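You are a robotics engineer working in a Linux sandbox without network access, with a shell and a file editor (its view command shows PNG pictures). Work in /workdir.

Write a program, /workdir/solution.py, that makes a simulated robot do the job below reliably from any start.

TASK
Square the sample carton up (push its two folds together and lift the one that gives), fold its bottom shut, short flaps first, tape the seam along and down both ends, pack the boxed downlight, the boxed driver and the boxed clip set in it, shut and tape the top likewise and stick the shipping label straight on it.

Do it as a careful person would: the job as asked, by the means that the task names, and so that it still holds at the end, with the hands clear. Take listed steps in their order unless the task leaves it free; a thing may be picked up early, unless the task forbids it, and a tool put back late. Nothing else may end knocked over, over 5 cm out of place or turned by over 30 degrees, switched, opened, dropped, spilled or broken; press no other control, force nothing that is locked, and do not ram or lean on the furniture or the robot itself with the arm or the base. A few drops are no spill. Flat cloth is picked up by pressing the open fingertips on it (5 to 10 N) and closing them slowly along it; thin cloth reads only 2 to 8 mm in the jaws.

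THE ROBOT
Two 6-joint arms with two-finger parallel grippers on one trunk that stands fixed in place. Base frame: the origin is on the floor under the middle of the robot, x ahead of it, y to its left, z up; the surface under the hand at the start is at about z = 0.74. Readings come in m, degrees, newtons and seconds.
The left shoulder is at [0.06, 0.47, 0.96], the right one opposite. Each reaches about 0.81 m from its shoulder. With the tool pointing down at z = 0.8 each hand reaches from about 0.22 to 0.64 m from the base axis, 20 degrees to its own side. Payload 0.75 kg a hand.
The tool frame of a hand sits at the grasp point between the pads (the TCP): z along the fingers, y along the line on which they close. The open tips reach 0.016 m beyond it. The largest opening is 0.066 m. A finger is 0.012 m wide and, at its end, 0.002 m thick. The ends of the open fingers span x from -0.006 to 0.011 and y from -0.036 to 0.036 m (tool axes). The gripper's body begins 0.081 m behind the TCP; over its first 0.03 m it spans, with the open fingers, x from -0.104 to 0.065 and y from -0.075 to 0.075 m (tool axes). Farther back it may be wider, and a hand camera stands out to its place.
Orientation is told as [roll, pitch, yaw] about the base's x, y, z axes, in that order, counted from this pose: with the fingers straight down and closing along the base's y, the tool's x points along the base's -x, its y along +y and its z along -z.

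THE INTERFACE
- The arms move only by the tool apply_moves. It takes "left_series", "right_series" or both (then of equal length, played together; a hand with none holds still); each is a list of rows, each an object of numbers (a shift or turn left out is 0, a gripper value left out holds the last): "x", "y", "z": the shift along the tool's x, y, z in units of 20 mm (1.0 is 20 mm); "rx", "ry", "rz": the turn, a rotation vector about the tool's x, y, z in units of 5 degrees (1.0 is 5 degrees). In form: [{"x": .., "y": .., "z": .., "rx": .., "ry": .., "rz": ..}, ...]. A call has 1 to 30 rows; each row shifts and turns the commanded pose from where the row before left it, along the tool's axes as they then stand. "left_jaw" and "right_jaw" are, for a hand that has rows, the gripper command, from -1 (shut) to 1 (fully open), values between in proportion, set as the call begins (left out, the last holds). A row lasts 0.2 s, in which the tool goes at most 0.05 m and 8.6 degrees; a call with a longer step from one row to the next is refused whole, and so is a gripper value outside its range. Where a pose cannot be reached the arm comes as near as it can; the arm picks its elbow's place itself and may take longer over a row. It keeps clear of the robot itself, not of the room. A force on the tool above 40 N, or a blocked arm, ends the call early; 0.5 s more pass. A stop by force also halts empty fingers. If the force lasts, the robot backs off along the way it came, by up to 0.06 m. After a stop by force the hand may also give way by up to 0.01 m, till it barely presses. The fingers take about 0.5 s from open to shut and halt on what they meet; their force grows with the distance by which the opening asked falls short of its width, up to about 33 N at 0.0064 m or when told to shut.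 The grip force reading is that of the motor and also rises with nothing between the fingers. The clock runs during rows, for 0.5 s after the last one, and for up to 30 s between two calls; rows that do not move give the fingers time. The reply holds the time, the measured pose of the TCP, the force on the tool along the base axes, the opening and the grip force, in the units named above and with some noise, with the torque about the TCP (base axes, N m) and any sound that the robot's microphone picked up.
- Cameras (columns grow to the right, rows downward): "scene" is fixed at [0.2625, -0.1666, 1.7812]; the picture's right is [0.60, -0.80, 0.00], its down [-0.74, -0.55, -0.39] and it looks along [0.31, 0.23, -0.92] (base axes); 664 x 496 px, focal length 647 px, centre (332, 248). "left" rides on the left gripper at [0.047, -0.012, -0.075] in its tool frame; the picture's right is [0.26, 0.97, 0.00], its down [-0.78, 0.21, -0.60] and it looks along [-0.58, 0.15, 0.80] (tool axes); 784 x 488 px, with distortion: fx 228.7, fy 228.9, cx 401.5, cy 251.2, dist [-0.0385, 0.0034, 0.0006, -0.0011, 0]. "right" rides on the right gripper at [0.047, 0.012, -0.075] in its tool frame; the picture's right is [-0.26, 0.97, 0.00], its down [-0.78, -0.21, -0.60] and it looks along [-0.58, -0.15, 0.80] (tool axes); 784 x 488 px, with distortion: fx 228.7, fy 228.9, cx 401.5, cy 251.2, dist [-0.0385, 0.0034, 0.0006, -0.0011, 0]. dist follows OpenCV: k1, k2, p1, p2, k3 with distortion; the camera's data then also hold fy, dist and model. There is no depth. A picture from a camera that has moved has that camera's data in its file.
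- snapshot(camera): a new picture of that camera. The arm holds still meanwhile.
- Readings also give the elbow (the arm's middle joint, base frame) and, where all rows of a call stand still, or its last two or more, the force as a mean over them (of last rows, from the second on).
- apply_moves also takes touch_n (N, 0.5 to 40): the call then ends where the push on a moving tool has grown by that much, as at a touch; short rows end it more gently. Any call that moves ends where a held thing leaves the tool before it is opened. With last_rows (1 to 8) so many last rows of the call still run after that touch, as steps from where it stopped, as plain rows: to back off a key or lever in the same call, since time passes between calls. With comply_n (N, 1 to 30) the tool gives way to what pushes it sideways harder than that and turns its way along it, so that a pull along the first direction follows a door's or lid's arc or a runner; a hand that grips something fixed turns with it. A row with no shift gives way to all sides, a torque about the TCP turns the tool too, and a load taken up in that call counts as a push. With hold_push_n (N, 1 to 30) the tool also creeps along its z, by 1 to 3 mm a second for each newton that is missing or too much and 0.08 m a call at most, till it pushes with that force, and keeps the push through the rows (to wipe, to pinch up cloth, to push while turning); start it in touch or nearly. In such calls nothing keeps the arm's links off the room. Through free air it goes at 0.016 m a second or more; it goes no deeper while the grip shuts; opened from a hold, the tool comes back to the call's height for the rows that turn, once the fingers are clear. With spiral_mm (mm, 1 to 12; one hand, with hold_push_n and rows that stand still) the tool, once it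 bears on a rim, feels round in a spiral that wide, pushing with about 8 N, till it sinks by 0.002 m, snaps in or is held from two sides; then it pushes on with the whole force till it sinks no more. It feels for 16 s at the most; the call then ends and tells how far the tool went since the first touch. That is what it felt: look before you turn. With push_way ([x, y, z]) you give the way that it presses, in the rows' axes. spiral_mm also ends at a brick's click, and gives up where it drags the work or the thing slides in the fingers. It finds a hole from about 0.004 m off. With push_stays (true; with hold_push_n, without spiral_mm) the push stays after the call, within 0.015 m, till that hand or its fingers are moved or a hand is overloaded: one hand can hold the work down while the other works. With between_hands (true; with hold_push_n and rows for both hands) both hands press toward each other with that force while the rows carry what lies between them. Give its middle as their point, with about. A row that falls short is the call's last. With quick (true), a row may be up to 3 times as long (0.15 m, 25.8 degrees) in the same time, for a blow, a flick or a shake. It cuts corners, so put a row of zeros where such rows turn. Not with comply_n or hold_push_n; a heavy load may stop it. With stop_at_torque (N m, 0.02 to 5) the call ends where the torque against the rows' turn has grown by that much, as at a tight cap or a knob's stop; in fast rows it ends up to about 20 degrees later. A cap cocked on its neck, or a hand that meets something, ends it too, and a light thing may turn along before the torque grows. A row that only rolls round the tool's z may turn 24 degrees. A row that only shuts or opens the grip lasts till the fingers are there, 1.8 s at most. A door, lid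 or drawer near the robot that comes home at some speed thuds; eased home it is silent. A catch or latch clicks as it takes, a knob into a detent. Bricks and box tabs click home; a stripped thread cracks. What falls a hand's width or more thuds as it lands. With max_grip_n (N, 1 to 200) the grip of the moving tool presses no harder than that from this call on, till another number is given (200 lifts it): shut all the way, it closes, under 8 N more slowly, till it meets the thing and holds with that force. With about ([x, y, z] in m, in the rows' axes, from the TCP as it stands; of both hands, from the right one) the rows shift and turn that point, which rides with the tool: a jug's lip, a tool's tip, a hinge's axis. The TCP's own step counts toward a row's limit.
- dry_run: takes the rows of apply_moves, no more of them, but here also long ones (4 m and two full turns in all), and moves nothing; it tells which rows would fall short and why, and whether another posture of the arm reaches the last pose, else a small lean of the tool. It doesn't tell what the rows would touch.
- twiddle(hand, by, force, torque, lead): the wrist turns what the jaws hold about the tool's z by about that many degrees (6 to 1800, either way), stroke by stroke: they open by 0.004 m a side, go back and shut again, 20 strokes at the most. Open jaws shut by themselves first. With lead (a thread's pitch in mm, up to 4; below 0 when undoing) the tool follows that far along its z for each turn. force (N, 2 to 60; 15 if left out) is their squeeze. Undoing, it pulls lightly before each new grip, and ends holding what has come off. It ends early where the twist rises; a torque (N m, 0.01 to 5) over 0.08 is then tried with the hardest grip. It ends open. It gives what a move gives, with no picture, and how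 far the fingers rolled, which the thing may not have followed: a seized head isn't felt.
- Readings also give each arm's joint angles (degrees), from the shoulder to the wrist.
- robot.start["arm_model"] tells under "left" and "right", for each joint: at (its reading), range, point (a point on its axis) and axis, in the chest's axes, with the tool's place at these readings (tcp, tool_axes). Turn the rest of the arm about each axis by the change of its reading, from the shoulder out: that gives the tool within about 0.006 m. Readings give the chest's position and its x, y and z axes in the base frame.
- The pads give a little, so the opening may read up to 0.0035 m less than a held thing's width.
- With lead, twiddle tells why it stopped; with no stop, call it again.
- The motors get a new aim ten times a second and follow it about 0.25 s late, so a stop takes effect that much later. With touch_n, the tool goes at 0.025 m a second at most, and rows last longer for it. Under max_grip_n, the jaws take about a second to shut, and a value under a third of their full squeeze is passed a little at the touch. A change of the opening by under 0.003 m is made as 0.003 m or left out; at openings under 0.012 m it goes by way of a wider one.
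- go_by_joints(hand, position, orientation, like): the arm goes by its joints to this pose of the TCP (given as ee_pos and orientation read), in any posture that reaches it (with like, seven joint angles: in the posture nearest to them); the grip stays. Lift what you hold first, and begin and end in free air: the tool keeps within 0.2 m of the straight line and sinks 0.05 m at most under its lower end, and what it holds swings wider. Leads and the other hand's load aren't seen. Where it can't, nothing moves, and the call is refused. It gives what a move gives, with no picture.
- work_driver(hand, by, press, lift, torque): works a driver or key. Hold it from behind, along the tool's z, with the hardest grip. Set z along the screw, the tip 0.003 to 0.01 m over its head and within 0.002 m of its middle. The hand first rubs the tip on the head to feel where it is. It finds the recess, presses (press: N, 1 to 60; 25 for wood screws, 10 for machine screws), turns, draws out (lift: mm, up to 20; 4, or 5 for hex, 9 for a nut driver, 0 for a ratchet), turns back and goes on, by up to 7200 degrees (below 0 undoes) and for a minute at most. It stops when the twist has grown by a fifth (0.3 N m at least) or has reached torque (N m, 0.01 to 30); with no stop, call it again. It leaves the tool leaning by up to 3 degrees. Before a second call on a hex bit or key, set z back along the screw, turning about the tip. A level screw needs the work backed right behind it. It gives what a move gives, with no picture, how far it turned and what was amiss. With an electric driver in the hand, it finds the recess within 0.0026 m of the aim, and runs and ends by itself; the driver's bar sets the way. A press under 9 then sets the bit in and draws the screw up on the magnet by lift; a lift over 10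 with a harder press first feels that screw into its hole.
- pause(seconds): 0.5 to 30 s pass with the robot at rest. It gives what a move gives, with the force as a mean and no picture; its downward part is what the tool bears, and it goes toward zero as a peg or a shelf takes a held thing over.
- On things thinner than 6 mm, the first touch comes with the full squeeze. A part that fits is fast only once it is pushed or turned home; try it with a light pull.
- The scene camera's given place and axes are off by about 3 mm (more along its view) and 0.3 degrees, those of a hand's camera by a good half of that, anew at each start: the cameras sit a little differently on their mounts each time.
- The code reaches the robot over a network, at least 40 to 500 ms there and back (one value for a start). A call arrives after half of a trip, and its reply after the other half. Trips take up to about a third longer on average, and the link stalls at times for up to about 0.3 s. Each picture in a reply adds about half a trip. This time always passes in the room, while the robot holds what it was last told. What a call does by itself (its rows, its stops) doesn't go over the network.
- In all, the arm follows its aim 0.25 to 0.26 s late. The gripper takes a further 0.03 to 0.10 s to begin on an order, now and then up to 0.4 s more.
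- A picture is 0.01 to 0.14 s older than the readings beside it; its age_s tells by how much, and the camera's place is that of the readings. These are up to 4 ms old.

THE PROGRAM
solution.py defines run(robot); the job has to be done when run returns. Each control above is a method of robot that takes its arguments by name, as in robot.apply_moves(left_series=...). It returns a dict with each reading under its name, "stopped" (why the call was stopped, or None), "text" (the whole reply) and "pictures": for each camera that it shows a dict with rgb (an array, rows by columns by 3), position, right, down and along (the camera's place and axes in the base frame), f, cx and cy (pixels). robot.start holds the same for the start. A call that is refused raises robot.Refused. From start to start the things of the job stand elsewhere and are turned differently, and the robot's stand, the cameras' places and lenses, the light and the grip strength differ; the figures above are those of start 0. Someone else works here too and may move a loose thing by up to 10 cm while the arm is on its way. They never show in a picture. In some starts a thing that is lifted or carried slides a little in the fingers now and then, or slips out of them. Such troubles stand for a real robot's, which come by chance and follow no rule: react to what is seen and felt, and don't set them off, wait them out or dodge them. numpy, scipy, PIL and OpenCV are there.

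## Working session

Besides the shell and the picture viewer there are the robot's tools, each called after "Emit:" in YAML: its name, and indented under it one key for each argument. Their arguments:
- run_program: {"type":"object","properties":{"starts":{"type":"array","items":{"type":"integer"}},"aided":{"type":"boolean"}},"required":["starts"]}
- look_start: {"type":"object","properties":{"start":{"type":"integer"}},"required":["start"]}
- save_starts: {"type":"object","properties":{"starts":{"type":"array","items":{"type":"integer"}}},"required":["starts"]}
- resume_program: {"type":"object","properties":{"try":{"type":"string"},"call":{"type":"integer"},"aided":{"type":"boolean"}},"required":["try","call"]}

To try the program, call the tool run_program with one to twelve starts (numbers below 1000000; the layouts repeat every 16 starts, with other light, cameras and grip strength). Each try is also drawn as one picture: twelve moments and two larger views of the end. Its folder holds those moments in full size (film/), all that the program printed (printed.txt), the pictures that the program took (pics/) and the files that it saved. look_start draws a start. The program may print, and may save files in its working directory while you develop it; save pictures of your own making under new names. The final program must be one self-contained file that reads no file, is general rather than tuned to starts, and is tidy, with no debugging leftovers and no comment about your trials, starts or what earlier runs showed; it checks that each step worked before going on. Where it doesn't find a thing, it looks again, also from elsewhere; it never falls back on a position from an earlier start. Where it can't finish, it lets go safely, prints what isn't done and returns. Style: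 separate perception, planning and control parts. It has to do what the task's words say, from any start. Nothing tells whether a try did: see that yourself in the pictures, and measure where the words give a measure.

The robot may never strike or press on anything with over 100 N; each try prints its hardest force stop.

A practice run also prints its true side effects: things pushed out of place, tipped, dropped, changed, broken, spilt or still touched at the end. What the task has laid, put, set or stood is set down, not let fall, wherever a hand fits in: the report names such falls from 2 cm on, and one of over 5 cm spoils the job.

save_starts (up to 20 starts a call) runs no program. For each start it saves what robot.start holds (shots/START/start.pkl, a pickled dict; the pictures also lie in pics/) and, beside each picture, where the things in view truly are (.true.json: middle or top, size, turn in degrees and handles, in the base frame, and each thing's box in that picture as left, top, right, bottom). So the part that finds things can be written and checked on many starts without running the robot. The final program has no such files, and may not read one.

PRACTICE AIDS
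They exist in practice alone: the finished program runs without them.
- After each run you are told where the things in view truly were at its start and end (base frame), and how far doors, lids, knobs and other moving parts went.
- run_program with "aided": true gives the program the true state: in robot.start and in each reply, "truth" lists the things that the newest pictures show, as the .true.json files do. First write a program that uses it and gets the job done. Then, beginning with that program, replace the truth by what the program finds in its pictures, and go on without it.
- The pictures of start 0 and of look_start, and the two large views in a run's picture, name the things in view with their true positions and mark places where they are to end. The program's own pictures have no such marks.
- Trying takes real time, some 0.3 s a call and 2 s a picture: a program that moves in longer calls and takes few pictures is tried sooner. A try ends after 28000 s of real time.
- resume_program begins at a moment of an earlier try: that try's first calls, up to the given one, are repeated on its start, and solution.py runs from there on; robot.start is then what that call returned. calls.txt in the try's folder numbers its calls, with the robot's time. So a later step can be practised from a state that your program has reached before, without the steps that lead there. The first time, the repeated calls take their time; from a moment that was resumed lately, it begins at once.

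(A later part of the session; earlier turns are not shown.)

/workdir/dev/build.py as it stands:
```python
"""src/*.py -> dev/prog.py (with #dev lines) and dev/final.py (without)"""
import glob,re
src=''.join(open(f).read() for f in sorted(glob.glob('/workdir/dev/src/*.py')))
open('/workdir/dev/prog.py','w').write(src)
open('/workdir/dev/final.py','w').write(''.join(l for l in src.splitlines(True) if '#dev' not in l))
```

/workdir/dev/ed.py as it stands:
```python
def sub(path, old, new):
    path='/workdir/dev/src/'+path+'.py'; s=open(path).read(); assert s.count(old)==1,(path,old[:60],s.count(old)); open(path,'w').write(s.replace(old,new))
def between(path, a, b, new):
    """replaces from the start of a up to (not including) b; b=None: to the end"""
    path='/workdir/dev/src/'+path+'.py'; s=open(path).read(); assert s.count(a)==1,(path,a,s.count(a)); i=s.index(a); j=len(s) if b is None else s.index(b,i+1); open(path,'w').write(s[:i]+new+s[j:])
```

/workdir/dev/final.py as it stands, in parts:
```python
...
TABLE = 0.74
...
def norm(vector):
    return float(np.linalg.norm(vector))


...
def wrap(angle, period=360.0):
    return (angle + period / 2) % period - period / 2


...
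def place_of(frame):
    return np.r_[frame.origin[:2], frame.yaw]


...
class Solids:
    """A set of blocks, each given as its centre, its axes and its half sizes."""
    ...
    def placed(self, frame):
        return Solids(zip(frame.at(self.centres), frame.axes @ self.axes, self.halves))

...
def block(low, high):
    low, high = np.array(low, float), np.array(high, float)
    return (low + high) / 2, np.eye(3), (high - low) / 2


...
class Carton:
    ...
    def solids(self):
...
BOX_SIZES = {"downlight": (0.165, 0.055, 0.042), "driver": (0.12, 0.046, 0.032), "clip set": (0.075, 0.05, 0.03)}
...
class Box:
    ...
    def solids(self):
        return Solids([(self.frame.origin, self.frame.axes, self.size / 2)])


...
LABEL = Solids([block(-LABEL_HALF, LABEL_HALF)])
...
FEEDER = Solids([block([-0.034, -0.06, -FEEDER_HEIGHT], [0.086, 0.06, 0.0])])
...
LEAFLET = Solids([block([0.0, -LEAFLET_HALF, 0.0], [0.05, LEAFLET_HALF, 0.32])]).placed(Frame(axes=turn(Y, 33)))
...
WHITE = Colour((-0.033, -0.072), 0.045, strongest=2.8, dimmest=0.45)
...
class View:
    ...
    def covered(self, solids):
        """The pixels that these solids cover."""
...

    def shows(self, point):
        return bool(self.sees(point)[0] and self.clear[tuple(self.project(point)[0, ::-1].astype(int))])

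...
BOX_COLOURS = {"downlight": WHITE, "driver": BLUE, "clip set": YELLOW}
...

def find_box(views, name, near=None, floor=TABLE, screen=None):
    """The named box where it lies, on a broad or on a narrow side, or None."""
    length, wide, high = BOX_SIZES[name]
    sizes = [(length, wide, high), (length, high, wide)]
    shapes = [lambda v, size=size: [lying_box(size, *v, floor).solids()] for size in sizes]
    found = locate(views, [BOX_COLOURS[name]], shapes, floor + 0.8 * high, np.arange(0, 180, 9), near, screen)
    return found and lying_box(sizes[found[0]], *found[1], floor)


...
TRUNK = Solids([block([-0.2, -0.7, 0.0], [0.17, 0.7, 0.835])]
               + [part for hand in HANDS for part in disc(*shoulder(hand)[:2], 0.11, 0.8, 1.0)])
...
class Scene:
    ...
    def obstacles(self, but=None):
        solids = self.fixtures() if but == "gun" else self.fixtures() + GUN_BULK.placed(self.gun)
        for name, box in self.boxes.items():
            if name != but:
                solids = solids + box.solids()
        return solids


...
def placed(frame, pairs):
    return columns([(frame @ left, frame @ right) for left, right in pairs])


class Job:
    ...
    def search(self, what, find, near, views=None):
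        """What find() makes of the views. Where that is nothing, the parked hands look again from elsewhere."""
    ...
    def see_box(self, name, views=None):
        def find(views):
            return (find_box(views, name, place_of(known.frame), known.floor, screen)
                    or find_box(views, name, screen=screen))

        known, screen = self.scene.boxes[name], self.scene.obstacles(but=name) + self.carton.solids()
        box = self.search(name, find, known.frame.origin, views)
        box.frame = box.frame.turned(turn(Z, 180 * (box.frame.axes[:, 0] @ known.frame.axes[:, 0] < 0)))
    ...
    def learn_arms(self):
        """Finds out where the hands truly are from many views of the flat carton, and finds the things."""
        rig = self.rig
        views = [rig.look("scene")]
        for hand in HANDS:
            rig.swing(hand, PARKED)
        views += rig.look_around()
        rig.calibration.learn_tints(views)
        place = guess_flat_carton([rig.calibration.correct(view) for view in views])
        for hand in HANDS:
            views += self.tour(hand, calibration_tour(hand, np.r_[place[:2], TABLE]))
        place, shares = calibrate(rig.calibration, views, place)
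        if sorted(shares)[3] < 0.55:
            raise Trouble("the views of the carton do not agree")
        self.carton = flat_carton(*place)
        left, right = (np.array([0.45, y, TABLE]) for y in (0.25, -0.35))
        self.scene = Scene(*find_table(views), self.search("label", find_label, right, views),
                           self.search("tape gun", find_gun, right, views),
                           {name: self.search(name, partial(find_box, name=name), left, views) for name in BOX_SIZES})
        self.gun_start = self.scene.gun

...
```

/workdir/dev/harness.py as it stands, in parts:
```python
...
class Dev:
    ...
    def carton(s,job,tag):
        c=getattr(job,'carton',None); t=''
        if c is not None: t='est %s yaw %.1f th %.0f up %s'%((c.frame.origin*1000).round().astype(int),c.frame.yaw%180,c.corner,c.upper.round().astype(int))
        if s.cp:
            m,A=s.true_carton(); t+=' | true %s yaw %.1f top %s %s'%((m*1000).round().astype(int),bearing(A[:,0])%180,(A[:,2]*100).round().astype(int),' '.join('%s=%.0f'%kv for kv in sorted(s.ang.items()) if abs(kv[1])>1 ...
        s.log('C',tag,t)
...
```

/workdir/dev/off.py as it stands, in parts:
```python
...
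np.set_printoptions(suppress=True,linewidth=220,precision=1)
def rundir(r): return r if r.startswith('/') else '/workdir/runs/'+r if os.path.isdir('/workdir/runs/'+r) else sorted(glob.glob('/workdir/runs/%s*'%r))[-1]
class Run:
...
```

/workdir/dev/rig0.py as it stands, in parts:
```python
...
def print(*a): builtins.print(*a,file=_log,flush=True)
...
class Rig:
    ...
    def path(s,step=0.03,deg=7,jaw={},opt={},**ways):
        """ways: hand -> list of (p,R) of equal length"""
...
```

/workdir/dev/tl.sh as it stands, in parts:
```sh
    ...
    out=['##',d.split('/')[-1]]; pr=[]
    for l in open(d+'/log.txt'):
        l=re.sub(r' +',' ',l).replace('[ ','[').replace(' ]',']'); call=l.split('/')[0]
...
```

View /workdir/pics/m.png

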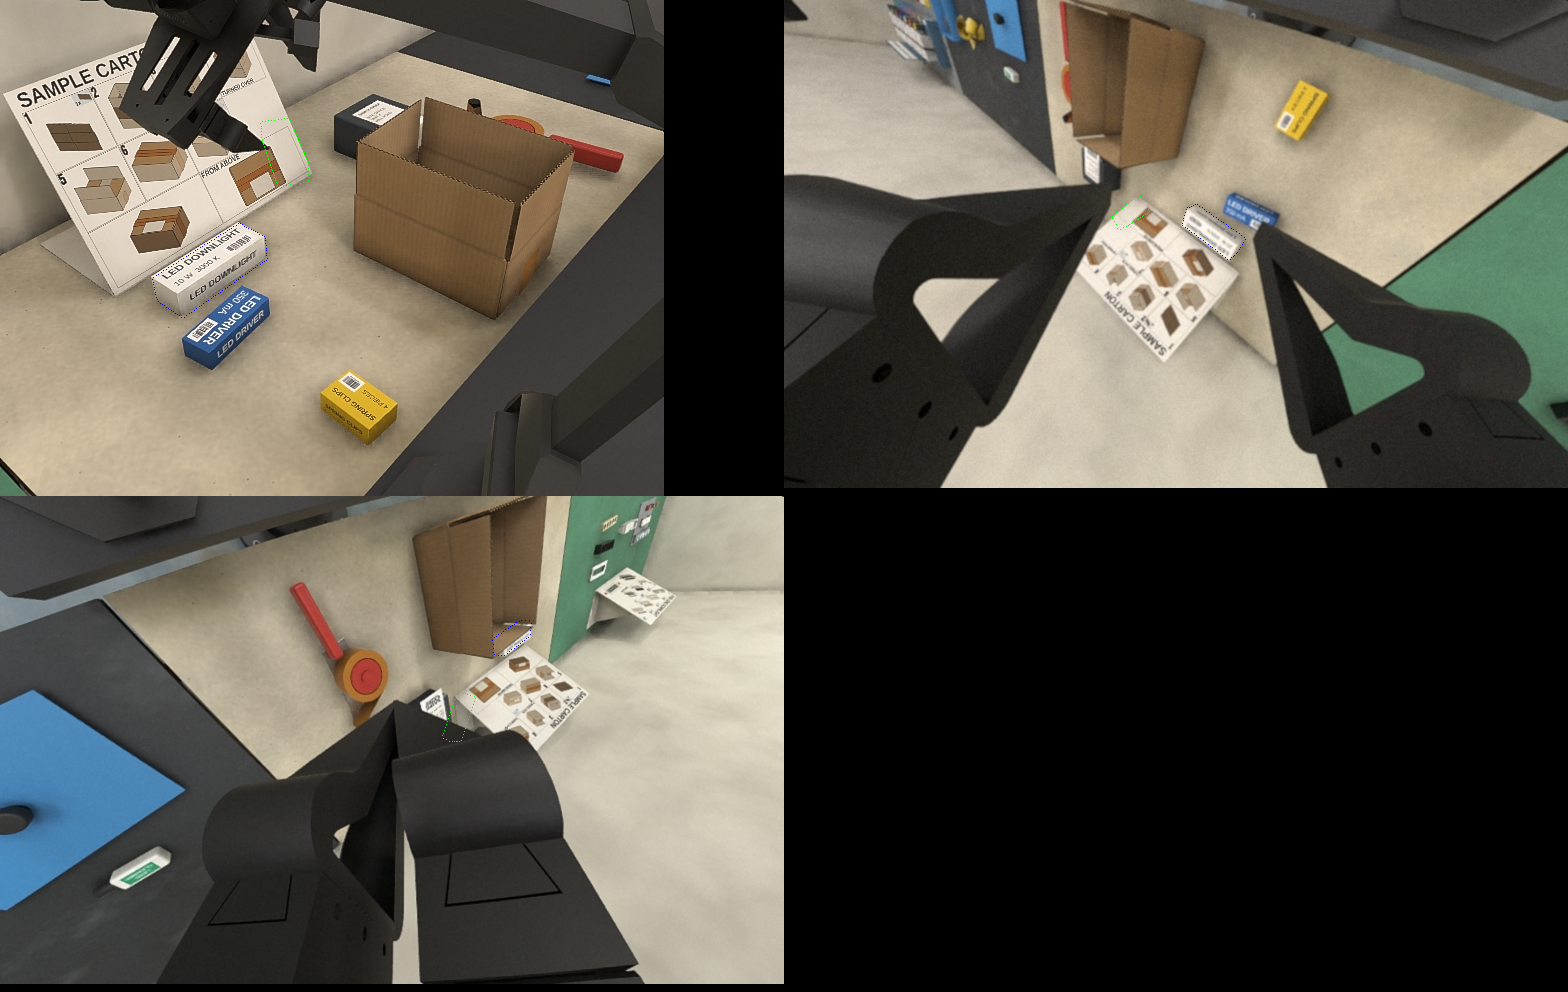

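```bash
cd /workdir && cat dev/src/42_plan_room.py; grep -n "LEAFLET\|FEEDER" dev/src/20_shapes.py
```

```text
# ======================================================================================
# Planning: room on the table, and grips on the boxes
# ======================================================================================

OPEN_HAND = hand_solids(WIDEST).skin(0.015)
TRUNK = Solids([block([-0.2, -0.7, 0.0], [0.17, 0.7, 0.835])]
               + [part for hand in HANDS for part in disc(*shoulder(hand)[:2], 0.11, 0.8, 1.0)])


@dataclass
class Scene:
    """What is known of the table and of the things beside the carton."""
    front: float
    left: float
    leaflet: Frame
    label: Frame
    gun: Frame
    boxes: dict

    def fixtures(self):
        return TRUNK + LEAFLET.placed(self.leaflet) + (FEEDER + LABEL).placed(self.label)

    def obstacles(self, but=None):
        solids = self.fixtures() if but == "gun" else self.fixtures() + GUN_BULK.placed(self.gun)
        for name, box in self.boxes.items():
            if name != but:
                solids = solids + box.solids()
        return solids


def choose_work_place(scene):
    """Where both arms can work on the upright carton, clear of the table's edge and of the way to the label."""
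    return np.array([max(0.385, scene.front + 0.13), np.clip(scene.label.at(-0.15 * X)[1] + 0.165, -0.04, 0.02)])


def choose_flat_place(scene, work):
    """Where the flat carton is to lie, with room for a hand between its right fold and the tape gun."""
    gun = GUN_BULK.placed(scene.gun)
    for y in np.arange(-0.09, 0.1, 0.01):
        place = np.array([work[0], y, 90.0])
        skin = flat_carton(*place).solids().skin(0.04)
        fold = np.array([[work[0], y - (LENGTH + WIDTH) / 2, TABLE + 0.03]])
        if gun.distance(fold)[0] > 0.065 and (gun + scene.fixtures()).distance(skin).min() > 0.015:
            break
    return place


def plan_slides(body, start, goal, obstacles, asides):
    """Courses of places (x, y, yaw) on which a flat thing slides to its goal, those that touch least first."""
    def course(aside, turned):
        via = np.r_[(start[:2] + goal[:2]) / 2 + aside, start[2] + turned * (goal[2] - start[2])]
        return [*np.linspace(start, via, 6)[1:], *np.linspace(via, goal, 6)[1:]]

    def merit(choice):
        room = [obstacles.distance(standing(*p[:2], 0, p[2]).at(skin)).min() for p in course(*choice)]
        return np.minimum(room, 0.015).sum() - 0.02 * norm(choice[0]) - 0.001 * abs(choice[1] - 0.5)

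    skin, choices = body.skin(0.04), itertools.product(itertools.product(*asides), (0.5, 0.0, 1.0))
    return [course(*choice) for choice in sorted(choices, key=merit, reverse=True)]


def plan_flat_slide(scene, start, goal):
    return plan_slides(flat_carton(0, 0, 0).solids(), start, goal, scene.obstacles(), ((0, -0.03), (0, 0.03, 0.06)))[0]


def pressing_flat(place, up, force):
    """Both hands' fingertips on the flat carton, near its folds."""
    frame = standing(*place[:2], TABLE + 0.012 + up, place[2] - 90)
    return [frame @ Frame(spot, turn(X, lean) @ DOWN, -force * Z)
            for spot, lean in (([-0.045, 0.175, 0], -6), ([0.0, -0.11, 0], 0))]


def choose_packing_place(scene):
    """Where the left hand reaches all of the open carton's floor."""
    return np.array([max(0.36, scene.front + 0.09), 0.03])


def work_zone(scene, flat_places):
    """The space low over the table that the carton and the left hand need."""
    work, packing = choose_work_place(scene), choose_packing_place(scene)
    blocks = disc(*work, 0.19, TABLE, TABLE + 0.1)
    blocks += [(np.r_[place[:2], TABLE], turn(Z, place[2]), [0.215, 0.145, 0.1]) for place in flat_places]
    for (x, y), wide, far in ((packing, 0.15, 0.13), (packing, 0.04, 0.26), (flat_places[-1][:2], 0.05, 0.35)):
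        blocks.append(block([x - wide, y, TABLE], [x + wide, y + far, TABLE + 0.1]))
    blocks.append((np.r_[work, TABLE] + 0.15 * level(SEAM - 90), turn(Z, SEAM - 90), [0.15, 0.045, 0.1]))
    return Solids(blocks)


def box_grip(size, back, pitch=0.0, roll=0.0, skew=0.0, along=0.0):
    """A frame for the fingertips in a box's own frame. The hand leans toward +x by the pitch."""
    axes = turn(Z, skew) @ turn(X, roll) @ turn(Y, pitch) @ turn(Z, 180 * back) @ DOWN
    height = max(size[2] - 0.024, 0.005 + WIDEST / 2 * abs(sin(roll)) + 0.007 * abs(sin(pitch)))
    centred = -math.tan(math.radians(roll)) * (height - size[2] * 0.65)
    return Frame([along * size[0] - 0.008 * sin(pitch), centred, height - size[2] / 2], axes)


def grip_choices(size):
    """Grips on a box that leave the open fingers some room, the plainest first."""
    choices = itertools.product((False, True), (0, 15, -15, 30, -30, 42, -42), (0, 10, -10, 20, -20),
                                (0, 12, -12, 24, -24), (0, 0.15, -0.15, 0.3, -0.3))
    for back, pitch, roll, skew, along in sorted(choices, key=lambda c: np.abs(c[1:]) @ [1, 3, 2, 150]):
        span = (size[1] * cos(roll) + 0.014 * abs(sin(skew))) / cos(skew) + (size[2] - 0.01) * abs(sin(roll))
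        if span < WIDEST - 0.004:
            yield box_grip(size, back, pitch, roll, skew, along)


def hover_over(tips):
    return tips.shifted(0.035 * Z - 0.05 * tips.axes[:, 2])


def within_reach(hand, tips, margin=3.0):
    """Whether the hand can put its fingertips there with its wrist bent the usual way."""
    solutions = joint_solutions(hand, tips @ FINGERTIP.inverse())
    return bool(solutions) and joint_margin(solutions[0]) > margin and solutions[0][4] > 10


def can_work_at(hand, tips, obstacles):
    """Whether the open hand can come down to these fingertips without touching anything else."""
    if not (within_reach(hand, tips) and within_reach(hand, hover_over(tips))):
        return False
    skin = (tips @ FINGERTIP.inverse()).at(OPEN_HAND)
    return skin[:, 2].min() > TABLE + 0.001 and obstacles.distance(skin).min() > 0.005


def storage_places(scene, name, zone):
    """Handy places for a box outside the work zone with room for fingers beside it, the nearest first."""
    box, obstacles = scene.boxes[name], scene.obstacles(but=name)
    spots = itertools.product(np.arange(0.24, 0.62, 0.02), np.arange(0.22, 0.47, 0.02), (0, 150, 120, 90, 30))
    for x, y, yaw in sorted(spots, key=lambda s: norm(box.frame.origin[:2] - s[:2]) + 0.0005 * abs(wrap(s[2], 180))):
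        spot = lying_box(box.size, x, y, box.frame.yaw + wrap(yaw - box.frame.yaw, 180))
        skin = spot.solids().skin(0.03)
        if (skin[:, 0].min() > scene.front + 0.015 and skin[:, 1].max() < scene.left - 0.012
                and zone.distance(skin).min() > 0.008 and obstacles.distance(skin).min() > 0.03
                and is_handy(scene, name, spot)):
            yield spot


def plan_transfer(hand, box, spots, obstacles):
    """A grip with which the hand can take the box, and the first of the spots where it can then set it."""
    grips = (grip for grip in grip_choices(box.size) if can_work_at(hand, box.frame @ grip, obstacles))
    grips = list(itertools.islice(grips, 6))
    for spot in itertools.islice(spots, 40) if grips else ():
        for grip in grips:
            end = spot.frame @ aligned(grip)
            if can_work_at(hand, end, obstacles) and can_carry(
                    hand, carrying(hand, hover_over(box.frame @ grip), hover_over(end), box.size, grip)):
                return grip, spot
    return None


def aligned(grip):
    """A grip as it is once the jaws have closed and have turned the box square to themselves."""
    across = grip.axes[:, 1] * math.copysign(1, grip.axes[1, 1])
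    return Frame(grip.origin * [1, 0, 1], spin(np.degrees(cross(across, Y))) @ grip.axes)


def plan_drawing_in(box, obstacles):
    """For a box too far off to grip: one finger of the open left hand on its top, and where to draw it."""
    toward = unit((shoulder("left") - box.frame.origin) * [1, 1, 0])
    for lean, back in itertools.product((10, 15, 20, 25), (0, 180)):
        axes = turn(Z, bearing(toward) - 90) @ turn(X, -lean) @ turn(Z, back) @ DOWN
        finger = box.frame.at(Z * box.size[2] / 2)
        tips = Frame(finger + WIDEST / 2 * (toward * cos(lean) - Z * sin(lean)), axes, -7 * Z)
        if can_work_at("left", tips, obstacles):
            return tips, 0.07 * toward
    return None


def carrying(hand, start, end, size, grip):
    """A straight path for the fingertips, on which the hand turns the way round that its joints allow.
    The box in its grip may tilt meanwhile, and is raised by as much as it then dips."""
    ends = [joint_solutions(hand, tips @ FINGERTIP.inverse()) for tips in (start, end)]
    if not all(ends):
        return [start, end]
    shares, corners = np.linspace(0, 1, 9), grip.local(CORNERS * size / 2)
    path = [Frame(start.blend(end, share).origin, Posture(hand, ends[0][0] + share * (ends[1][0] - ends[0][0])).tcp.axes)
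            for share in shares]
    lows = np.array([tips.at(corners)[:, 2].min() for tips in path])
    return [tips.shifted(Z * max(0.0, dip)) for tips, dip in zip(path, np.interp(shares, (0, 1), lows[[0, -1]]) - lows)]


def can_carry(hand, path, margin=3.0):
    """Whether the fingertips can follow a path without running a joint into its stop."""
    path = [tips @ FINGERTIP.inverse() for tips in path]
    try:
        trace(hand, joint_solutions(hand, path[0])[0], densify([path], 0.05, 12)[0], margin)
    except OutOfReach:
        return False
    return True
216:FEEDER_HEIGHT = 0.075
217:FEEDER = Solids([block([-0.034, -0.06, -FEEDER_HEIGHT], [0.086, 0.06, 0.0])])
228:LEAFLET_HALF = 0.21
229:LEAFLET = Solids([block([0.0, -LEAFLET_HALF, 0.0], [0.05, LEAFLET_HALF, 0.32])]).placed(Frame(axes=turn(Y, 33)))
```

```bash
cd /workdir && cat dev/src/50_control.py
```

```text
# ======================================================================================
# Control
# ======================================================================================

ROW_TIME, MOST_ROWS, FAST = 0.2, 30, 0.24


class Arm:
    """One arm: where it truly is, where it is meant to be, and the command that gets it there.

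    The joints are springs with friction. A command therefore lies beyond the aim by what they give
    under the arm's weight, the load and the force to exert, plus a trim learnt in free air.
    """
    STIFFNESS = np.array([88.0, 250.0, 245.0, 58.0, 100.0, 35.0])
    STICTION = np.array([0.23, 0.49, 0.43, 0.11, 0.09, 0.22])
    SAG_AT_WRIST = np.array([0.0, 1.45, 1.25, 0.0, 0.0, 0.0])
    SAG_AT_TCP = np.array([0.0, 0.65, 0.8, 2.4, 1.6, 0.0])

    def __init__(self, hand, calibration, reply):
        self.hand, self.calibration = hand, calibration
        self.trim, self.heading = np.zeros(6), np.zeros(6)
        self.note(reply)
        self.give_up_aim()
        self.unload()

    def unload(self):
        self.tool, self.load, self.weight, self.weight_centre = FINGERTIP, None, 0.0, ZERO

    def note(self, reply):
        """Takes in the readings. The pose is read more finely than the joints, and so refines them."""
        axes = Rotation.from_euler("xyz", reply[self.hand + "_orientation"], degrees=True).as_matrix() @ DOWN
        self.reading = Frame(reply[self.hand + "_ee_pos"], axes)
        joints = np.delete(reply[self.hand + "_joint angles"], 2)
        posture = Posture(self.hand, joints)
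        miss = posture.tcp.offset_to(self.reading)
        scale = np.array([1e4] * 3 + [math.degrees(20)] * 3)
        slope = posture.jacobian(posture.tcp.origin) * scale[:, None] * math.radians(1)
        miss = np.r_[miss[:3], np.radians(miss[3:])] * scale
        self.joints = joints + np.linalg.solve(slope.T @ slope + np.eye(6) / 0.05 ** 2, slope.T @ miss)
        self.opening = reply[self.hand + "_opening"]
        self.force = np.array(reply[self.hand + "_wrist_force"])
        self.torque = np.array(reply[self.hand + "_ft_torque"])

    def give_up_aim(self):
        self.command, self.planned, self.push, self.twist = self.reading, self.joints, ZERO, ZERO

    @property
    def parked(self):
        return norm(self.planned - PARKED) < 5

    @property
    def tcp(self):
        return self.calibration.true_tcp(self.hand, self.joints)

    @property
    def pose(self):
        return self.tcp @ self.tool

    @property
    def aim(self):
        return (self.calibration.true_tcp(self.hand, self.planned) @ self.tool).pushing(self.push, self.twist)

    def course(self, frames, start=None, margin=1.0):
        """The joint readings at which the tool stands in each of some closely spaced frames."""
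        offsets, foot, _ = self.calibration.of_arm(self.hand)
        tcps = [(frame @ self.tool.inverse()).shifted(-foot) for frame in frames]
        start = self.planned if start is None else start
        return [joints - offsets for joints in trace(self.hand, start + offsets, tcps, margin)]

    def spare(self, frames, start=None):
        """The least that the joints keep from their stops, and the wrist from straight, along a path."""
        try:
            path = ([self.aim] if start is None else []) + list(frames)
            course = self.course(densify([path], 0.03)[0], start, -30)
        except OutOfReach:
            return -math.inf
        bend = np.sign((self.planned if start is None else start)[4])
        offsets = self.calibration.of_arm(self.hand)[0]
        return min(min(joint_margin(joints), joint_margin(joints + offsets), bend * joints[4]) for joints in course)

    def can_follow(self, frames, margin=4.0):
        return self.spare(frames) >= margin

    def can_hurry(self, way, then=()):
        """Whether the tool can go a way fast with no sudden swing of a joint, and then follow a path."""
        try:
            course = self.course(densify([[self.aim] + way], FAST * ROW_TIME)[0])
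        except OutOfReach:
            return False
        return np.abs(np.diff([self.planned] + course, axis=0)).max() < 35 and self.can_follow(way + list(then))

    def postures(self, frame):
        """The joint readings that put the tool in a frame: with the wrist bent as usual, and flipped."""
        offsets, foot, _ = self.calibration.of_arm(self.hand)
        return [joints - offsets for joints in joint_solutions(self.hand, (frame @ self.tool.inverse()).shifted(-foot))]

    def best_spare(self, frames):
        return max((self.spare(frames[:1] + frames, joints) for joints in self.postures(frames[0])), default=-math.inf)

    def posture_for(self, frames):
        """The joint readings at the first frame from which the arm follows the rest with most to spare."""
        path = list(frames[:1]) + list(frames)
        options = [(self.spare(path, joints), joints) for joints in self.postures(path[0])]
        spare, joints = max(options, key=lambda option: option[0], default=(0.0, None))
        DEV.log("   postures", options) if spare < 1 else None  #dev
        if spare < 1:
            raise OutOfReach(f"no posture of the {self.hand} arm suits the path from {np.round(path[0].origin, 2)}")
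        return joints

    def springs(self, joints, push, twist):
        """By how much the joints give under the load and while the tool exerts a force and a torque."""
        posture = Posture(self.hand, joints + self.calibration.of_arm(self.hand)[0])
        torque = posture.jacobian((posture.tcp @ self.tool).origin).T @ np.r_[push, twist]
        torque += self.weight * posture.jacobian(posture.tcp.at(self.weight_centre))[2]
        return (np.degrees(torque / self.STIFFNESS) + self.SAG_AT_WRIST * posture.jacobian(posture.wrist)[2]
                + self.SAG_AT_TCP * posture.jacobian(posture.tcp.origin)[2])

    def lead(self, joints, push=ZERO, twist=ZERO):
        """Makes these joints the aim, and gives the joints to command for it."""
        sprung = joints + self.springs(joints, push, twist)
        step = sprung - self.planned - self.springs(self.planned, self.push, self.twist)
        self.heading = np.where(np.abs(step) > 0.02, np.sign(step), self.heading)
        self.planned, self.push, self.twist = joints, push, twist
        led = sprung + self.STICTION * self.heading + self.trim
        self.led = np.clip(led, *JOINT_RANGES.T)  #dev
        return np.clip(led, *JOINT_RANGES.T)

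    def correct(self):
        """Trims away what the arm now misses its aim by. For free air only."""
        miss = self.planned - self.joints
        self.trim = np.clip(self.trim + 0.9 * miss, -2.0, 2.0)
        self.heading = np.where(np.abs(miss) > 0.03, np.sign(miss), self.heading)

    def row(self, command):
        change = Frame().offset_to(self.command.inverse() @ command)
        self.command = command
        return dict(zip(("x", "y", "z", "rx", "ry", "rz"), map(float, change / ([0.02] * 3 + [5.0] * 3))))


class Rig:
    """Both arms and the cameras. All moves are given as true frames of the hands' tools."""

    def __init__(self, robot):
        self.robot, self.calibration = robot, Calibration()
        self.arms = {hand: Arm(hand, self.calibration, robot.start) for hand in HANDS}
        self.left, self.right = self.arms.values()
        self.heard, self.at_rest = [], True

    def call(self, name, **arguments):
        try:
            reply = getattr(self.robot, name)(**arguments)
        except self.robot.Refused as refusal:
            raise OutOfReach(str(refusal)) from refusal
        for arm in self.arms.values():
            arm.note(reply)
        self.at_rest = name == "pause"
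        if reply.get("heard"):
            self.heard.append(str(reply["heard"]))
        return reply

    def times_heard(self, sound):
        return sum(heard.count(sound) for heard in self.heard)

    def look(self, camera):
        if not self.at_rest:
            self.wait(0.9)
        picture = self.robot.snapshot(camera=camera)["pictures"][camera]
        view = View(camera, picture, {hand: (arm.joints, arm.opening) for hand, arm in self.arms.items()})
        DEV.saw(self, view)  #dev
        return self.calibration.correct(view)

    def look_around(self, *hands):
        """Views from the scene camera, from the parked hands and from the named ones."""
        return [self.look(camera) for camera in ("scene",) + HANDS
                if camera not in HANDS or camera in hands or self.arms[camera].parked]

    def wait(self, seconds):
        while seconds > 0:
            self.call("pause", seconds=min(seconds, 30))
            seconds -= 30

    def move(self, speed=0.15, settle=False, jaws=None, **paths):
        """Takes each named hand's tool through its frames, the hands in step. Jaws are given as openings."""
        arms = [self.arms[hand] for hand in paths]
        dense = densify([[arm.aim] + list(paths[arm.hand]) for arm in arms], speed * ROW_TIME)
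        courses = [arm.course(frames) for arm, frames in zip(arms, dense)]
        commands = [[Posture(arm.hand, arm.lead(joints, frame.push, frame.twist)).tcp for joints, frame in zip(course, frames)]
                    for arm, course, frames in zip(arms, courses, dense)]
        self.play(arms, [rest + rest[-1:] * (3 if settle else 1) for rest in commands], jaws or {})
        DEV.moved(self, arms, settle)  #dev
        if settle:
            self.settle(*paths)

    def play(self, arms, commands, jaws):
        """Sends commanded poses as rows. It goes on where only something has slid off a hand that carries nothing."""
        while commands[0]:
            commands, done = densify([[arm.command] + rest for arm, rest in zip(arms, commands)], 0.048, 8.2), MOST_ROWS
            series = {arm.hand + "_series": [arm.row(command) for command in rest[:done]] for arm, rest in zip(arms, commands)}
            series.update({hand + "_jaw": 2 * opening / WIDEST - 1 for hand, opening in jaws.items()})
            stop = self.call("apply_moves", **series)["stopped"]
            slid = stop and re.search(r"row (\d+) \((\w+) hand\): the held thing left", stop)
            if slid and self.arms[slid[2]] in arms and not self.arms[slid[2]].load:
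                done = int(slid[1]) - 1
                self.take_up(arms)
            else:
                self.check(stop, arms)
            commands = [rest[done:] for rest in commands]

    def take_up(self, moving):
        """A stop drops the commands of both arms. One that stood pressing on something does so again."""
        for arm in self.arms.values():
            dropped, arm.command = arm.command, arm.reading
            if arm not in moving and arm.push.any():
                self.call("apply_moves", **{arm.hand + "_series": [
                    arm.row(command) for command in densify([[arm.reading, dropped, dropped]], 0.01)[0]]})

    def check(self, stop, moving):
        if stop:
            self.take_up(moving)
            for arm in moving:
                arm.give_up_aim()
            raise Trouble(f"a move was stopped: {stop}")

    def settle(self, *hands):
        """Brings hands that stand in free air onto their aims."""
        for most in (0.025, 0.012, 0.012):
            misses = {arm: arm.pose.offset_to(arm.aim) for arm in map(self.arms.get, hands)}
            off = [arm for arm, miss in misses.items() if norm(miss[:3]) > 0.001 or norm(miss[3:]) > 1]
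            for arm in off:
                DEV.log("   SETTLE", arm.hand, most, misses[arm][:3] * 1000, arm.force) if norm(misses[arm][:3]) > 0.5 * most else None  #dev
                if norm(misses[arm][:3]) > most:
                    arm.trim = np.zeros(6)
                    raise Trouble(f"the {arm.hand} hand is held up by something")
                arm.correct()
            if off:
                self.move(**{arm.hand: [arm.aim] * 3 for arm in off})

    def press(self, way, **aims):
        """Brings tools up against surfaces with their aims' forces; gives how much farther that way each one lay.
        The force rises at the last, so that friction in the joints does not eat it up if the surface gives."""
        farther = dict.fromkeys(aims, 0.0)
        for _ in range(2):
            self.move(**{hand: [aim.shifted(farther[hand] * way).pushing(aim.push - ease * way) for ease in (2, 0, 0)]
                         for hand, aim in aims.items()}, speed=0.02)
            farther = {hand: (self.arms[hand].pose.origin - aim.origin) @ way for hand, aim in aims.items()}
        return farther

    def swing(self, hand, joints):
        """Takes an arm to these joint readings by its joints, which may bend the wrist the other way.
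        Where the robot finds no way there, it goes in stages."""
        try:
            self.go_by_joints(self.arms[hand], joints)
        except OutOfReach:
            for stage in np.linspace(self.arms[hand].joints, joints, 4)[1:]:
                self.go_by_joints(self.arms[hand], stage)

    def go_by_joints(self, arm, joints):
        arm.trim = np.zeros(6)
        led = arm.lead(np.array(joints, float))
        command = Posture(arm.hand, led).tcp
        orientation = Rotation.from_matrix(command.axes @ DOWN).as_euler("xyz", degrees=True)
        try:
            reply = self.call("go_by_joints", hand=arm.hand, position=command.origin.tolist(),
                              orientation=orientation.tolist(), like=np.insert(led, 2, 0.0).tolist())
        except OutOfReach:
            arm.planned = arm.joints
            raise
        arm.command = command
        self.check(reply["stopped"], [arm])

    def grip(self, hand, opening):
        """Sets the jaws and waits for them."""
        self.call("apply_moves", **{hand + "_series": [{}] * 4, hand + "_jaw": 2 * opening / WIDEST - 1})
```

```bash
cd /workdir && cat dev/harness.py | head -150; sed -n 1,40p dev/src/10_geometry.py; ls runs | cut -d_ -f1 | uniq -c | tail -22 | tr '\n' ' '; df -h /workdir | tail -1
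```

```text
"""Development harness: logs, truth, and job state at step boundaries (for resume_program)."""
import sys,os,pickle,glob,time,traceback,builtins
sys.path.insert(0,'/workdir/dev')
import numpy as np, prog, cmodel
from prog import *
np.set_printoptions(suppress=True,linewidth=220,precision=1)
class Robot:
    def __init__(s,robot,dev): s._r,s._d=robot,dev; s.start=robot.start; s.Refused=robot.Refused
    def __getattr__(s,n):
        f=getattr(s._r,n); d=s._d
        def call(**k):
            d.calls+=1
            try: r=f(**k)
            except s.Refused as e: d.log('REFUSED',n,str(e)[:300]); raise
            d.last=r
            if 'time_s' in r: d.time=r['time_s']
            if r.get('truth') and r.get('pictures'): d.merge(r['truth'])
            if r.get('heard'): d.log('HEARD',str(r['heard']).replace('a rip','R')[:160])
            if r.get('stopped'): d.log('STOPPED',r['stopped'][:300])
            odd=[l for l in r['text'].split('\n') if not any(w in l.split(':')[0] for w in ('time_s','ee_pos','orientation','force','torque','opening','joint','elbow','chest','heard','stopped'))]
            if odd and n!='snapshot': d.log('TEXT',n,' | '.join(odd)[:400])
            return r
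        return call
class Dev:
    def __init__(s): s.calls=0; s.time=0; s.ang={}; s.known={}; s.cp=None; s.views=[]; s.moves=[]; s.asks=[]; s.gauge=np.zeros(3)
    def log(s,*a):
        with open('log.txt','a') as f: builtins.print('%d/%.0f'%(s.calls,s.time),*a,file=f)
    def merge(s,truth):
        old=s.known.get('sample carton'); s.known.update({t['name']:t for t in truth}); cp=cmodel.cpose(truth,s.ang); new=s.known.get('sample carton')
        if cp is None and s.cp and old and new is not old: cp=(np.array(new['centre']),turn(Z,new.get('yaw',0)-old.get('yaw',0))@s.cp[1],-1)
        s.cp=cp or s.cp
    def saw(s,rig,view):
        s.views.append(dict(call=s.calls,camera=view.camera,truth=s.last.get('truth'),ang=dict(s.ang),cp=s.cp,arms={h:(a.joints,a.opening) for h,a in rig.arms.items()}))
        view.call=s.calls
        if view.camera in HANDS: a=rig.arms[view.camera]; s.moves.append((a.hand,a.led,a.joints,a.heading,a.planned,norm(a.push)+norm(a.twist)+a.weight,-s.calls,np.r_[a.force,a.torque]))
    def moved(s,rig,arms,settle):
        for a in arms:
            if a.load and abs(a.opening-getattr(a,'was',a.opening))>0.005: s.log('   OPENING',a.hand,a.load,'%.1f -> %.1f'%(a.was*1000,a.opening*1000))
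            a.was=a.opening if a.load else 0; a.load or a.__dict__.pop('was')
        for a in arms: s.moves.append((a.hand,a.led,a.joints,a.heading,a.planned,norm(a.push)+norm(a.twist)+a.weight,s.calls,np.r_[a.force,a.torque]))
    def true_carton(s):
        """middle, axes (length, width, toward top)"""
        o,R,_=s.cp; th=s.ang.get('th',2); return o+R@np.array([0,-0.085*cos(th),0.00175+0.085*sin(th)]),np.column_stack([R[:,1],R[:,2],R[:,0]])
    def carton(s,job,tag):
        c=getattr(job,'carton',None); t=''
        if c is not None: t='est %s yaw %.1f th %.0f up %s'%((c.frame.origin*1000).round().astype(int),c.frame.yaw%180,c.corner,c.upper.round().astype(int))
        if s.cp:
            m,A=s.true_carton(); t+=' | true %s yaw %.1f top %s %s'%((m*1000).round().astype(int),bearing(A[:,0])%180,(A[:,2]*100).round().astype(int),' '.join('%s=%.0f'%kv for kv in sorted(s.ang.items()) if abs(kv[1])>1.5))
        s.log('C',tag,t)
    def peek(s,job,tag,*keys,cam='scene',hands=True):
        """an extra picture, only to log the truth"""
        job.rig.look(cam); s.carton(job,tag) if not keys else s.things(tag,*keys)
        if hands: s.hands(job)
    def hands(s,job,tag=''):
        s.log('   ',tag,*['%s %s miss %s F %s op %.0f q %s |'%(h[0],(a.pose.origin*1000).round().astype(int),(a.aim.offset_to(a.pose)*[1e3,1e3,1e3,1,1,1]).round().astype(int),a.force.round().astype(int),a.opening*1000,a.joints.round().astype(int)) for h,a in job.rig.arms.items() if norm(a.planned-PARKED)>5])
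    def springs(s,a):
        P=Posture(a.hand,a.joints); t=-P.jacobian(P.tcp.origin).T@np.r_[a.force,a.torque]; d=a.led-a.joints-a.springs(a.joints,ZERO,ZERO)
        s.log('   K',a.hand[0],'F',a.force,'tau',t,'dq',d,'K',(t/np.radians(d)).round())
    def gun(s,job,tag,cams=('scene',)):
        """true roller and true in-hand turn against what the program believes, in the carton's frame"""
        for c in cams: job.rig.look(c)
        a=job.right; t=s.known['red tape gun']; G=a.pose@Frame(-ROLLER); c=np.array(t['centre']); d=unit(np.array(t['handles'][0])-c); w=np.degrees(cross(unit(G.axes@[-0.094,-0.017,0]),d))
        R=spin(w)@G.axes; m,A=s.true_carton(); F=standing(*m,job.carton.frame.yaw+wrap(bearing(A[:,0])-job.carton.frame.yaw,180)); E=job.carton.frame
        s.log('G',tag,'true',(1000*(F.local(c+R@ROLLER)-LID*Z)).round().astype(int),'est',(1000*(E.local(a.pose.origin)-LID*Z)).round().astype(int),'aim',(1000*(E.local(a.aim.origin)-LID*Z)).round().astype(int),'turn',w@G.axes,'F',(a.force@E.axes).round().astype(int),'tw %.2f op %.1f'%(a.torque@a.tcp.axes[:,2],a.opening*1000),'box',(m*1000).round().astype(int),'%.0f'%F.yaw,'q',a.joints.round().astype(int))
    def things(s,tag,*keys):
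        s.log('T',tag,*['%s %s yaw %s tilt %s'%(n,(np.array(t.get('centre',t.get('top')))*1000).round().astype(int),t.get('yaw'),t.get('tilt')) for n,t in s.known.items() if any(k in n for k in keys)])
    def guessed(s,job,guesses): s.asks.append((s.calls,list(guesses),job.scene.obstacles()))
    def here(s,job,name): s.mark(job,s.index,name)
    def trouble(s,job):
        e=sys.exc_info()[1]; s.log('TROUBLE',type(e).__name__,str(e)[:200],' '.join('%s:%d'%(f.name,f.lineno) for f in traceback.extract_tb(e.__traceback__)[1:6])); s.hands(job)
    def key(s,r): return np.r_[r['time_s'],r['left_ee_pos'],r['right_ee_pos']]
    def mark(s,job,index,name):
        job.rig.call('pause',seconds=0.5); robot=job.rig.robot; job.rig.robot=None
        pickle.dump((job,index,{k:v for k,v in s.__dict__.items() if k not in('last','views','moves','asks')}),open('/workdir/dev/state/%s.pkl'%'_'.join('%.4f'%v for v in s.key(s.last)),'wb'))
        job.rig.robot=robot; s.log('=== MARK before',name)
    def resume(s,start):
        best=None
        for f in sorted(glob.glob('/workdir/dev/state/*.pkl'),key=os.path.getmtime):
            d=np.abs(np.array([float(v) for v in os.path.basename(f)[:-4].split('_')])-s.key(start)); e=d[0]/1.0+d[1:].max()/0.002
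            if d[0]<5 and (best is None or e<=best[0]+0.02): best=(e,f)
        job,index,d=pickle.load(open(best[1],'rb')); s.__dict__.update(d); s.log('RESUMED %.2f'%best[0]); return job,index
def run(robot,until=None,extra=None,skip=False,tries=3,steps=99):
    dev=prog.DEV=Dev(); t0=time.time(); wrapped=Robot(robot,dev)
    if robot.start.get('truth'): dev.merge(robot.start['truth'])
    if robot.start['time_s']>0: job,index=dev.resume(robot.start); job.rig.robot=wrapped; job.__dict__.setdefault('gun_start',job.gun_home or job.scene.gun)
    else: job,index=Job(wrapped),0
    first=index
    try:
        while not skip and index<min(first+steps,len(job.steps())):
            words,step=job.steps()[index]; dev.index=index
            if until and until in words: break
            job.persist(step,tries=tries); index+=1
            dev.mark(job,index,job.steps()[index][0] if index<len(job.steps()) else 'end')
        if extra: extra(job,dev,lambda name:dev.mark(job,index,name))
    except Exception: dev.log('EXC',traceback.format_exc().splitlines()[-1])
    job.rig.robot=None
    pickle.dump(dict(job=job,views=dev.views,moves=dev.moves,asks=dev.asks),open('dev.pkl','wb'))
    dev.log('END real %.0f s cpu %.0f s'%(time.time()-t0,time.process_time()))
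"""Squares up the sample carton, shuts and tapes it round the three boxes, and labels it.

The parts, in this order: geometry, the robot's and the things' shapes, perception, planning,
control, and the steps of the job. Units are metres, degrees, newtons and seconds.
"""
import itertools
import math
import re
from contextlib import suppress
from dataclasses import dataclass, field, replace
from functools import partial

import cv2
import numpy as np
from scipy.ndimage import map_coordinates
from scipy.optimize import least_squares
from scipy.spatial.transform import Rotation


class Trouble(Exception):
    """A step cannot go on as planned."""


class OutOfReach(Trouble):
    """An arm cannot take a pose or follow a path."""


# ======================================================================================
# Geometry
# ======================================================================================

X, Y, Z = np.eye(3)
ZERO = np.zeros(3)
TABLE = 0.74


def sin(angle):
    return math.sin(math.radians(angle))


      1 076       1 077       1 078       1 079       1 080       1 081       1 082       1 083       1 084       1 085      12 086       1 087       1 088       3 090      12 091       1 092       1 093       1 094      12 095       1 096       1 097       1 098 /dev/vda        252G  7.8G   74G  10% /
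```

```bash
cd /workdir && cat > /tmp/e.py <<'E'
from ed import *
sub('10_geometry','import itertools\n','import copy\nimport itertools\n')
sub('30_perception','''    def shows(self, point):''','''    def blind_to(self, solids):
        """This view without the pixels on and close to these solids."""
        view = copy.copy(self)
        view.clear = self.clear * (1 - cv2.dilate(self.covered(solids), np.ones((5, 5), np.uint8)))
        return view

    def shows(self, point):''')
sub('30_perception','''def find_box(views, name, near=None, floor=TABLE, screen=None):
    """The named box where it lies, on a broad or on a narrow side, or None."""
''','''def find_box(views, name, papers, near=None, floor=TABLE, screen=None):
    """The named box where it lies, on a broad or on a narrow side, or None. A white one does not show against papers."""
    if BOX_COLOURS[name] is WHITE:
        views = [view.blind_to(papers) for view in views]
''')
sub('42_plan_room','''    def fixtures(self):
        return TRUNK + LEAFLET.placed(self.leaflet) + (FEEDER + LABEL).placed(self.label)
''','''    def papers(self):
        return LEAFLET.placed(self.leaflet) + LABEL.placed(self.label)

    def fixtures(self):
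        return TRUNK + self.papers() + FEEDER.placed(self.label)
''')
sub('60_job','''            return (find_box(views, name, place_of(known.frame), known.floor, screen)
                    or find_box(views, name, screen=screen))

        known, screen = self.scene.boxes[name], self.scene.obstacles(but=name) + self.carton.solids()
''','''            return (find_box(views, name, papers, place_of(known.frame), known.floor, screen)
                    or find_box(views, name, papers, screen=screen))

        known, papers = self.scene.boxes[name], self.scene.papers()
        screen = self.scene.obstacles(but=name) + self.carton.solids()
''')
sub('60_job','''                           self.search("tape gun", find_gun, right, views),
                           {name: self.search(name, partial(find_box, name=name), left, views) for name in BOX_SIZES})
''','''                           self.search("tape gun", find_gun, right, views), {})
        for name in BOX_SIZES:
            self.scene.boxes[name] = self.search(name, partial(find_box, name=name, papers=self.scene.papers()), left, views)
''')
E
./py /tmp/e.py && python3 dev/build.py && cat > dev/t_boxes.py <<'E'
from off import *
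import re
none=Solids([block([5,5,5],[5.1,5.1,5.1])])
for name in sys.argv[1:]:
  for d in sorted(glob.glob('/workdir/runs/'+name)):
    try: r=Run(d)
    except Exception as e: continue
    sc=r.job.scene; out=[]
    calls=[m['call'] for m in r.meta]
    done=set()
    for l in open(d+'/log.txt'):
        m=re.match(r'(\d+)/\d+ T est \[(.*?)\] (\S+) boxed downlight \[(.*?)\] yaw (\S+)',l)
        if not m or int(m[1]) not in calls: continue
        i=calls.index(int(m[1])); j=i
        while r.meta[j]['camera']!='scene' and j>0: j-=1
        vs=[r.view(k) for k in range(j,i+1)]
        t=np.array(m[4].split(),float)/1000; yaw=float(m[5])
        key=(m[4],len(vs),vs[-1].frame.origin.round(2).tobytes())
        if key in done: continue
        done.add(key)
        res=[]
        for papers in (none,sc.papers()):
            b=find_box(vs,'downlight',papers,np.r_[t[:2]+[0.004,-0.003],yaw+2],TABLE+0.011*(t[2]>0.768),sc.fixtures())
            res.append('--' if b is None else '%.0f/%.0f/%.0f%s'%(norm(b.frame.origin[:2]-t[:2])*1000,abs(wrap(b.frame.yaw-yaw,180)),prog.DEV.fit.share*100,'' if b.size[1]>b.size[2] else 'N'))
        out.append(res[0] if res[0]==res[1] else '%s>%s'%tuple(res))
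    print(os.path.basename(d),*out,flush=True)
E
time ./py dev/t_boxes.py "095_start*" "091_start*"
```

```text
Traceback (most recent call last):
  File "/workdir/dev/t_boxes.py", line 23, in <module>
    b=find_box(vs,'downlight',papers,np.r_[t[:2]+[0.004,-0.003],yaw+2],TABLE+0.011*(t[2]>0.768),sc.fixtures())
  File "/workdir/dev/prog.py", line 897, in find_box
    found = locate(views, [BOX_COLOURS[name]], shapes, floor + 0.8 * high, np.arange(0, 180, 9), near, screen)
  File "/workdir/dev/prog.py", line 867, in locate
    DEV.fit = fit if not found or fit.share > max(found)[0] else DEV.fit  #dev
    ^^^
NameError: name 'DEV' is not defined

real	0m0.730s
user	0m0.761s
sys	0m0.113s
```

```bash
cd /workdir && sed -i 's/^import re$/import re,harness; prog.DEV=harness.Dev(); prog.DEV.log=lambda *a:None/' dev/t_boxes.py && time ./py dev/t_boxes.py "095_start*" "091_start*"
```

```text
095_start1 5/0/100
095_start14 3/0/95>3/0/96 6/0/99 3/0/81
095_start15 7/0/100 7/0/100
095_start17 2/0/100
095_start2 1/0/100 4/0/100
095_start21 4/0/79>3/0/93 2/0/83>2/0/95 -->4/0/79
095_start4 9/1/100 8/0/100 9/1/87
095_start42 6/0/96 4/1/100 2/2/81
095_start5 3/0/93>3/0/100 3/0/93>3/0/96
095_start7 4/0/98 4/0/100
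095_start8 4/1/97>4/1/99
095_start9 3/0/99>3/0/100 1/0/100
091_start0 3/0/97>3/0/100
091_start10 4/0/96 5/0/87
091_start11 5/0/98 3/0/89
091_start12 3/0/94>3/0/100 4/1/100 4/0/90
091_start13 4/0/100 3/0/100
091_start2 1/0/100 4/0/100
091_start3 3/0/100
091_start4 9/1/100 9/1/100 8/1/100 7/0/87
091_start6 2/1/98 3/0/100
091_start7 4/0/98 4/1/95 4/0/100
091_start8 4/1/99>4/1/100 2/0/100
091_start9 3/0/99>3/0/100 3/0/100
real	0m19.416s
user	0m19.061s
sys	0m0.300s
```

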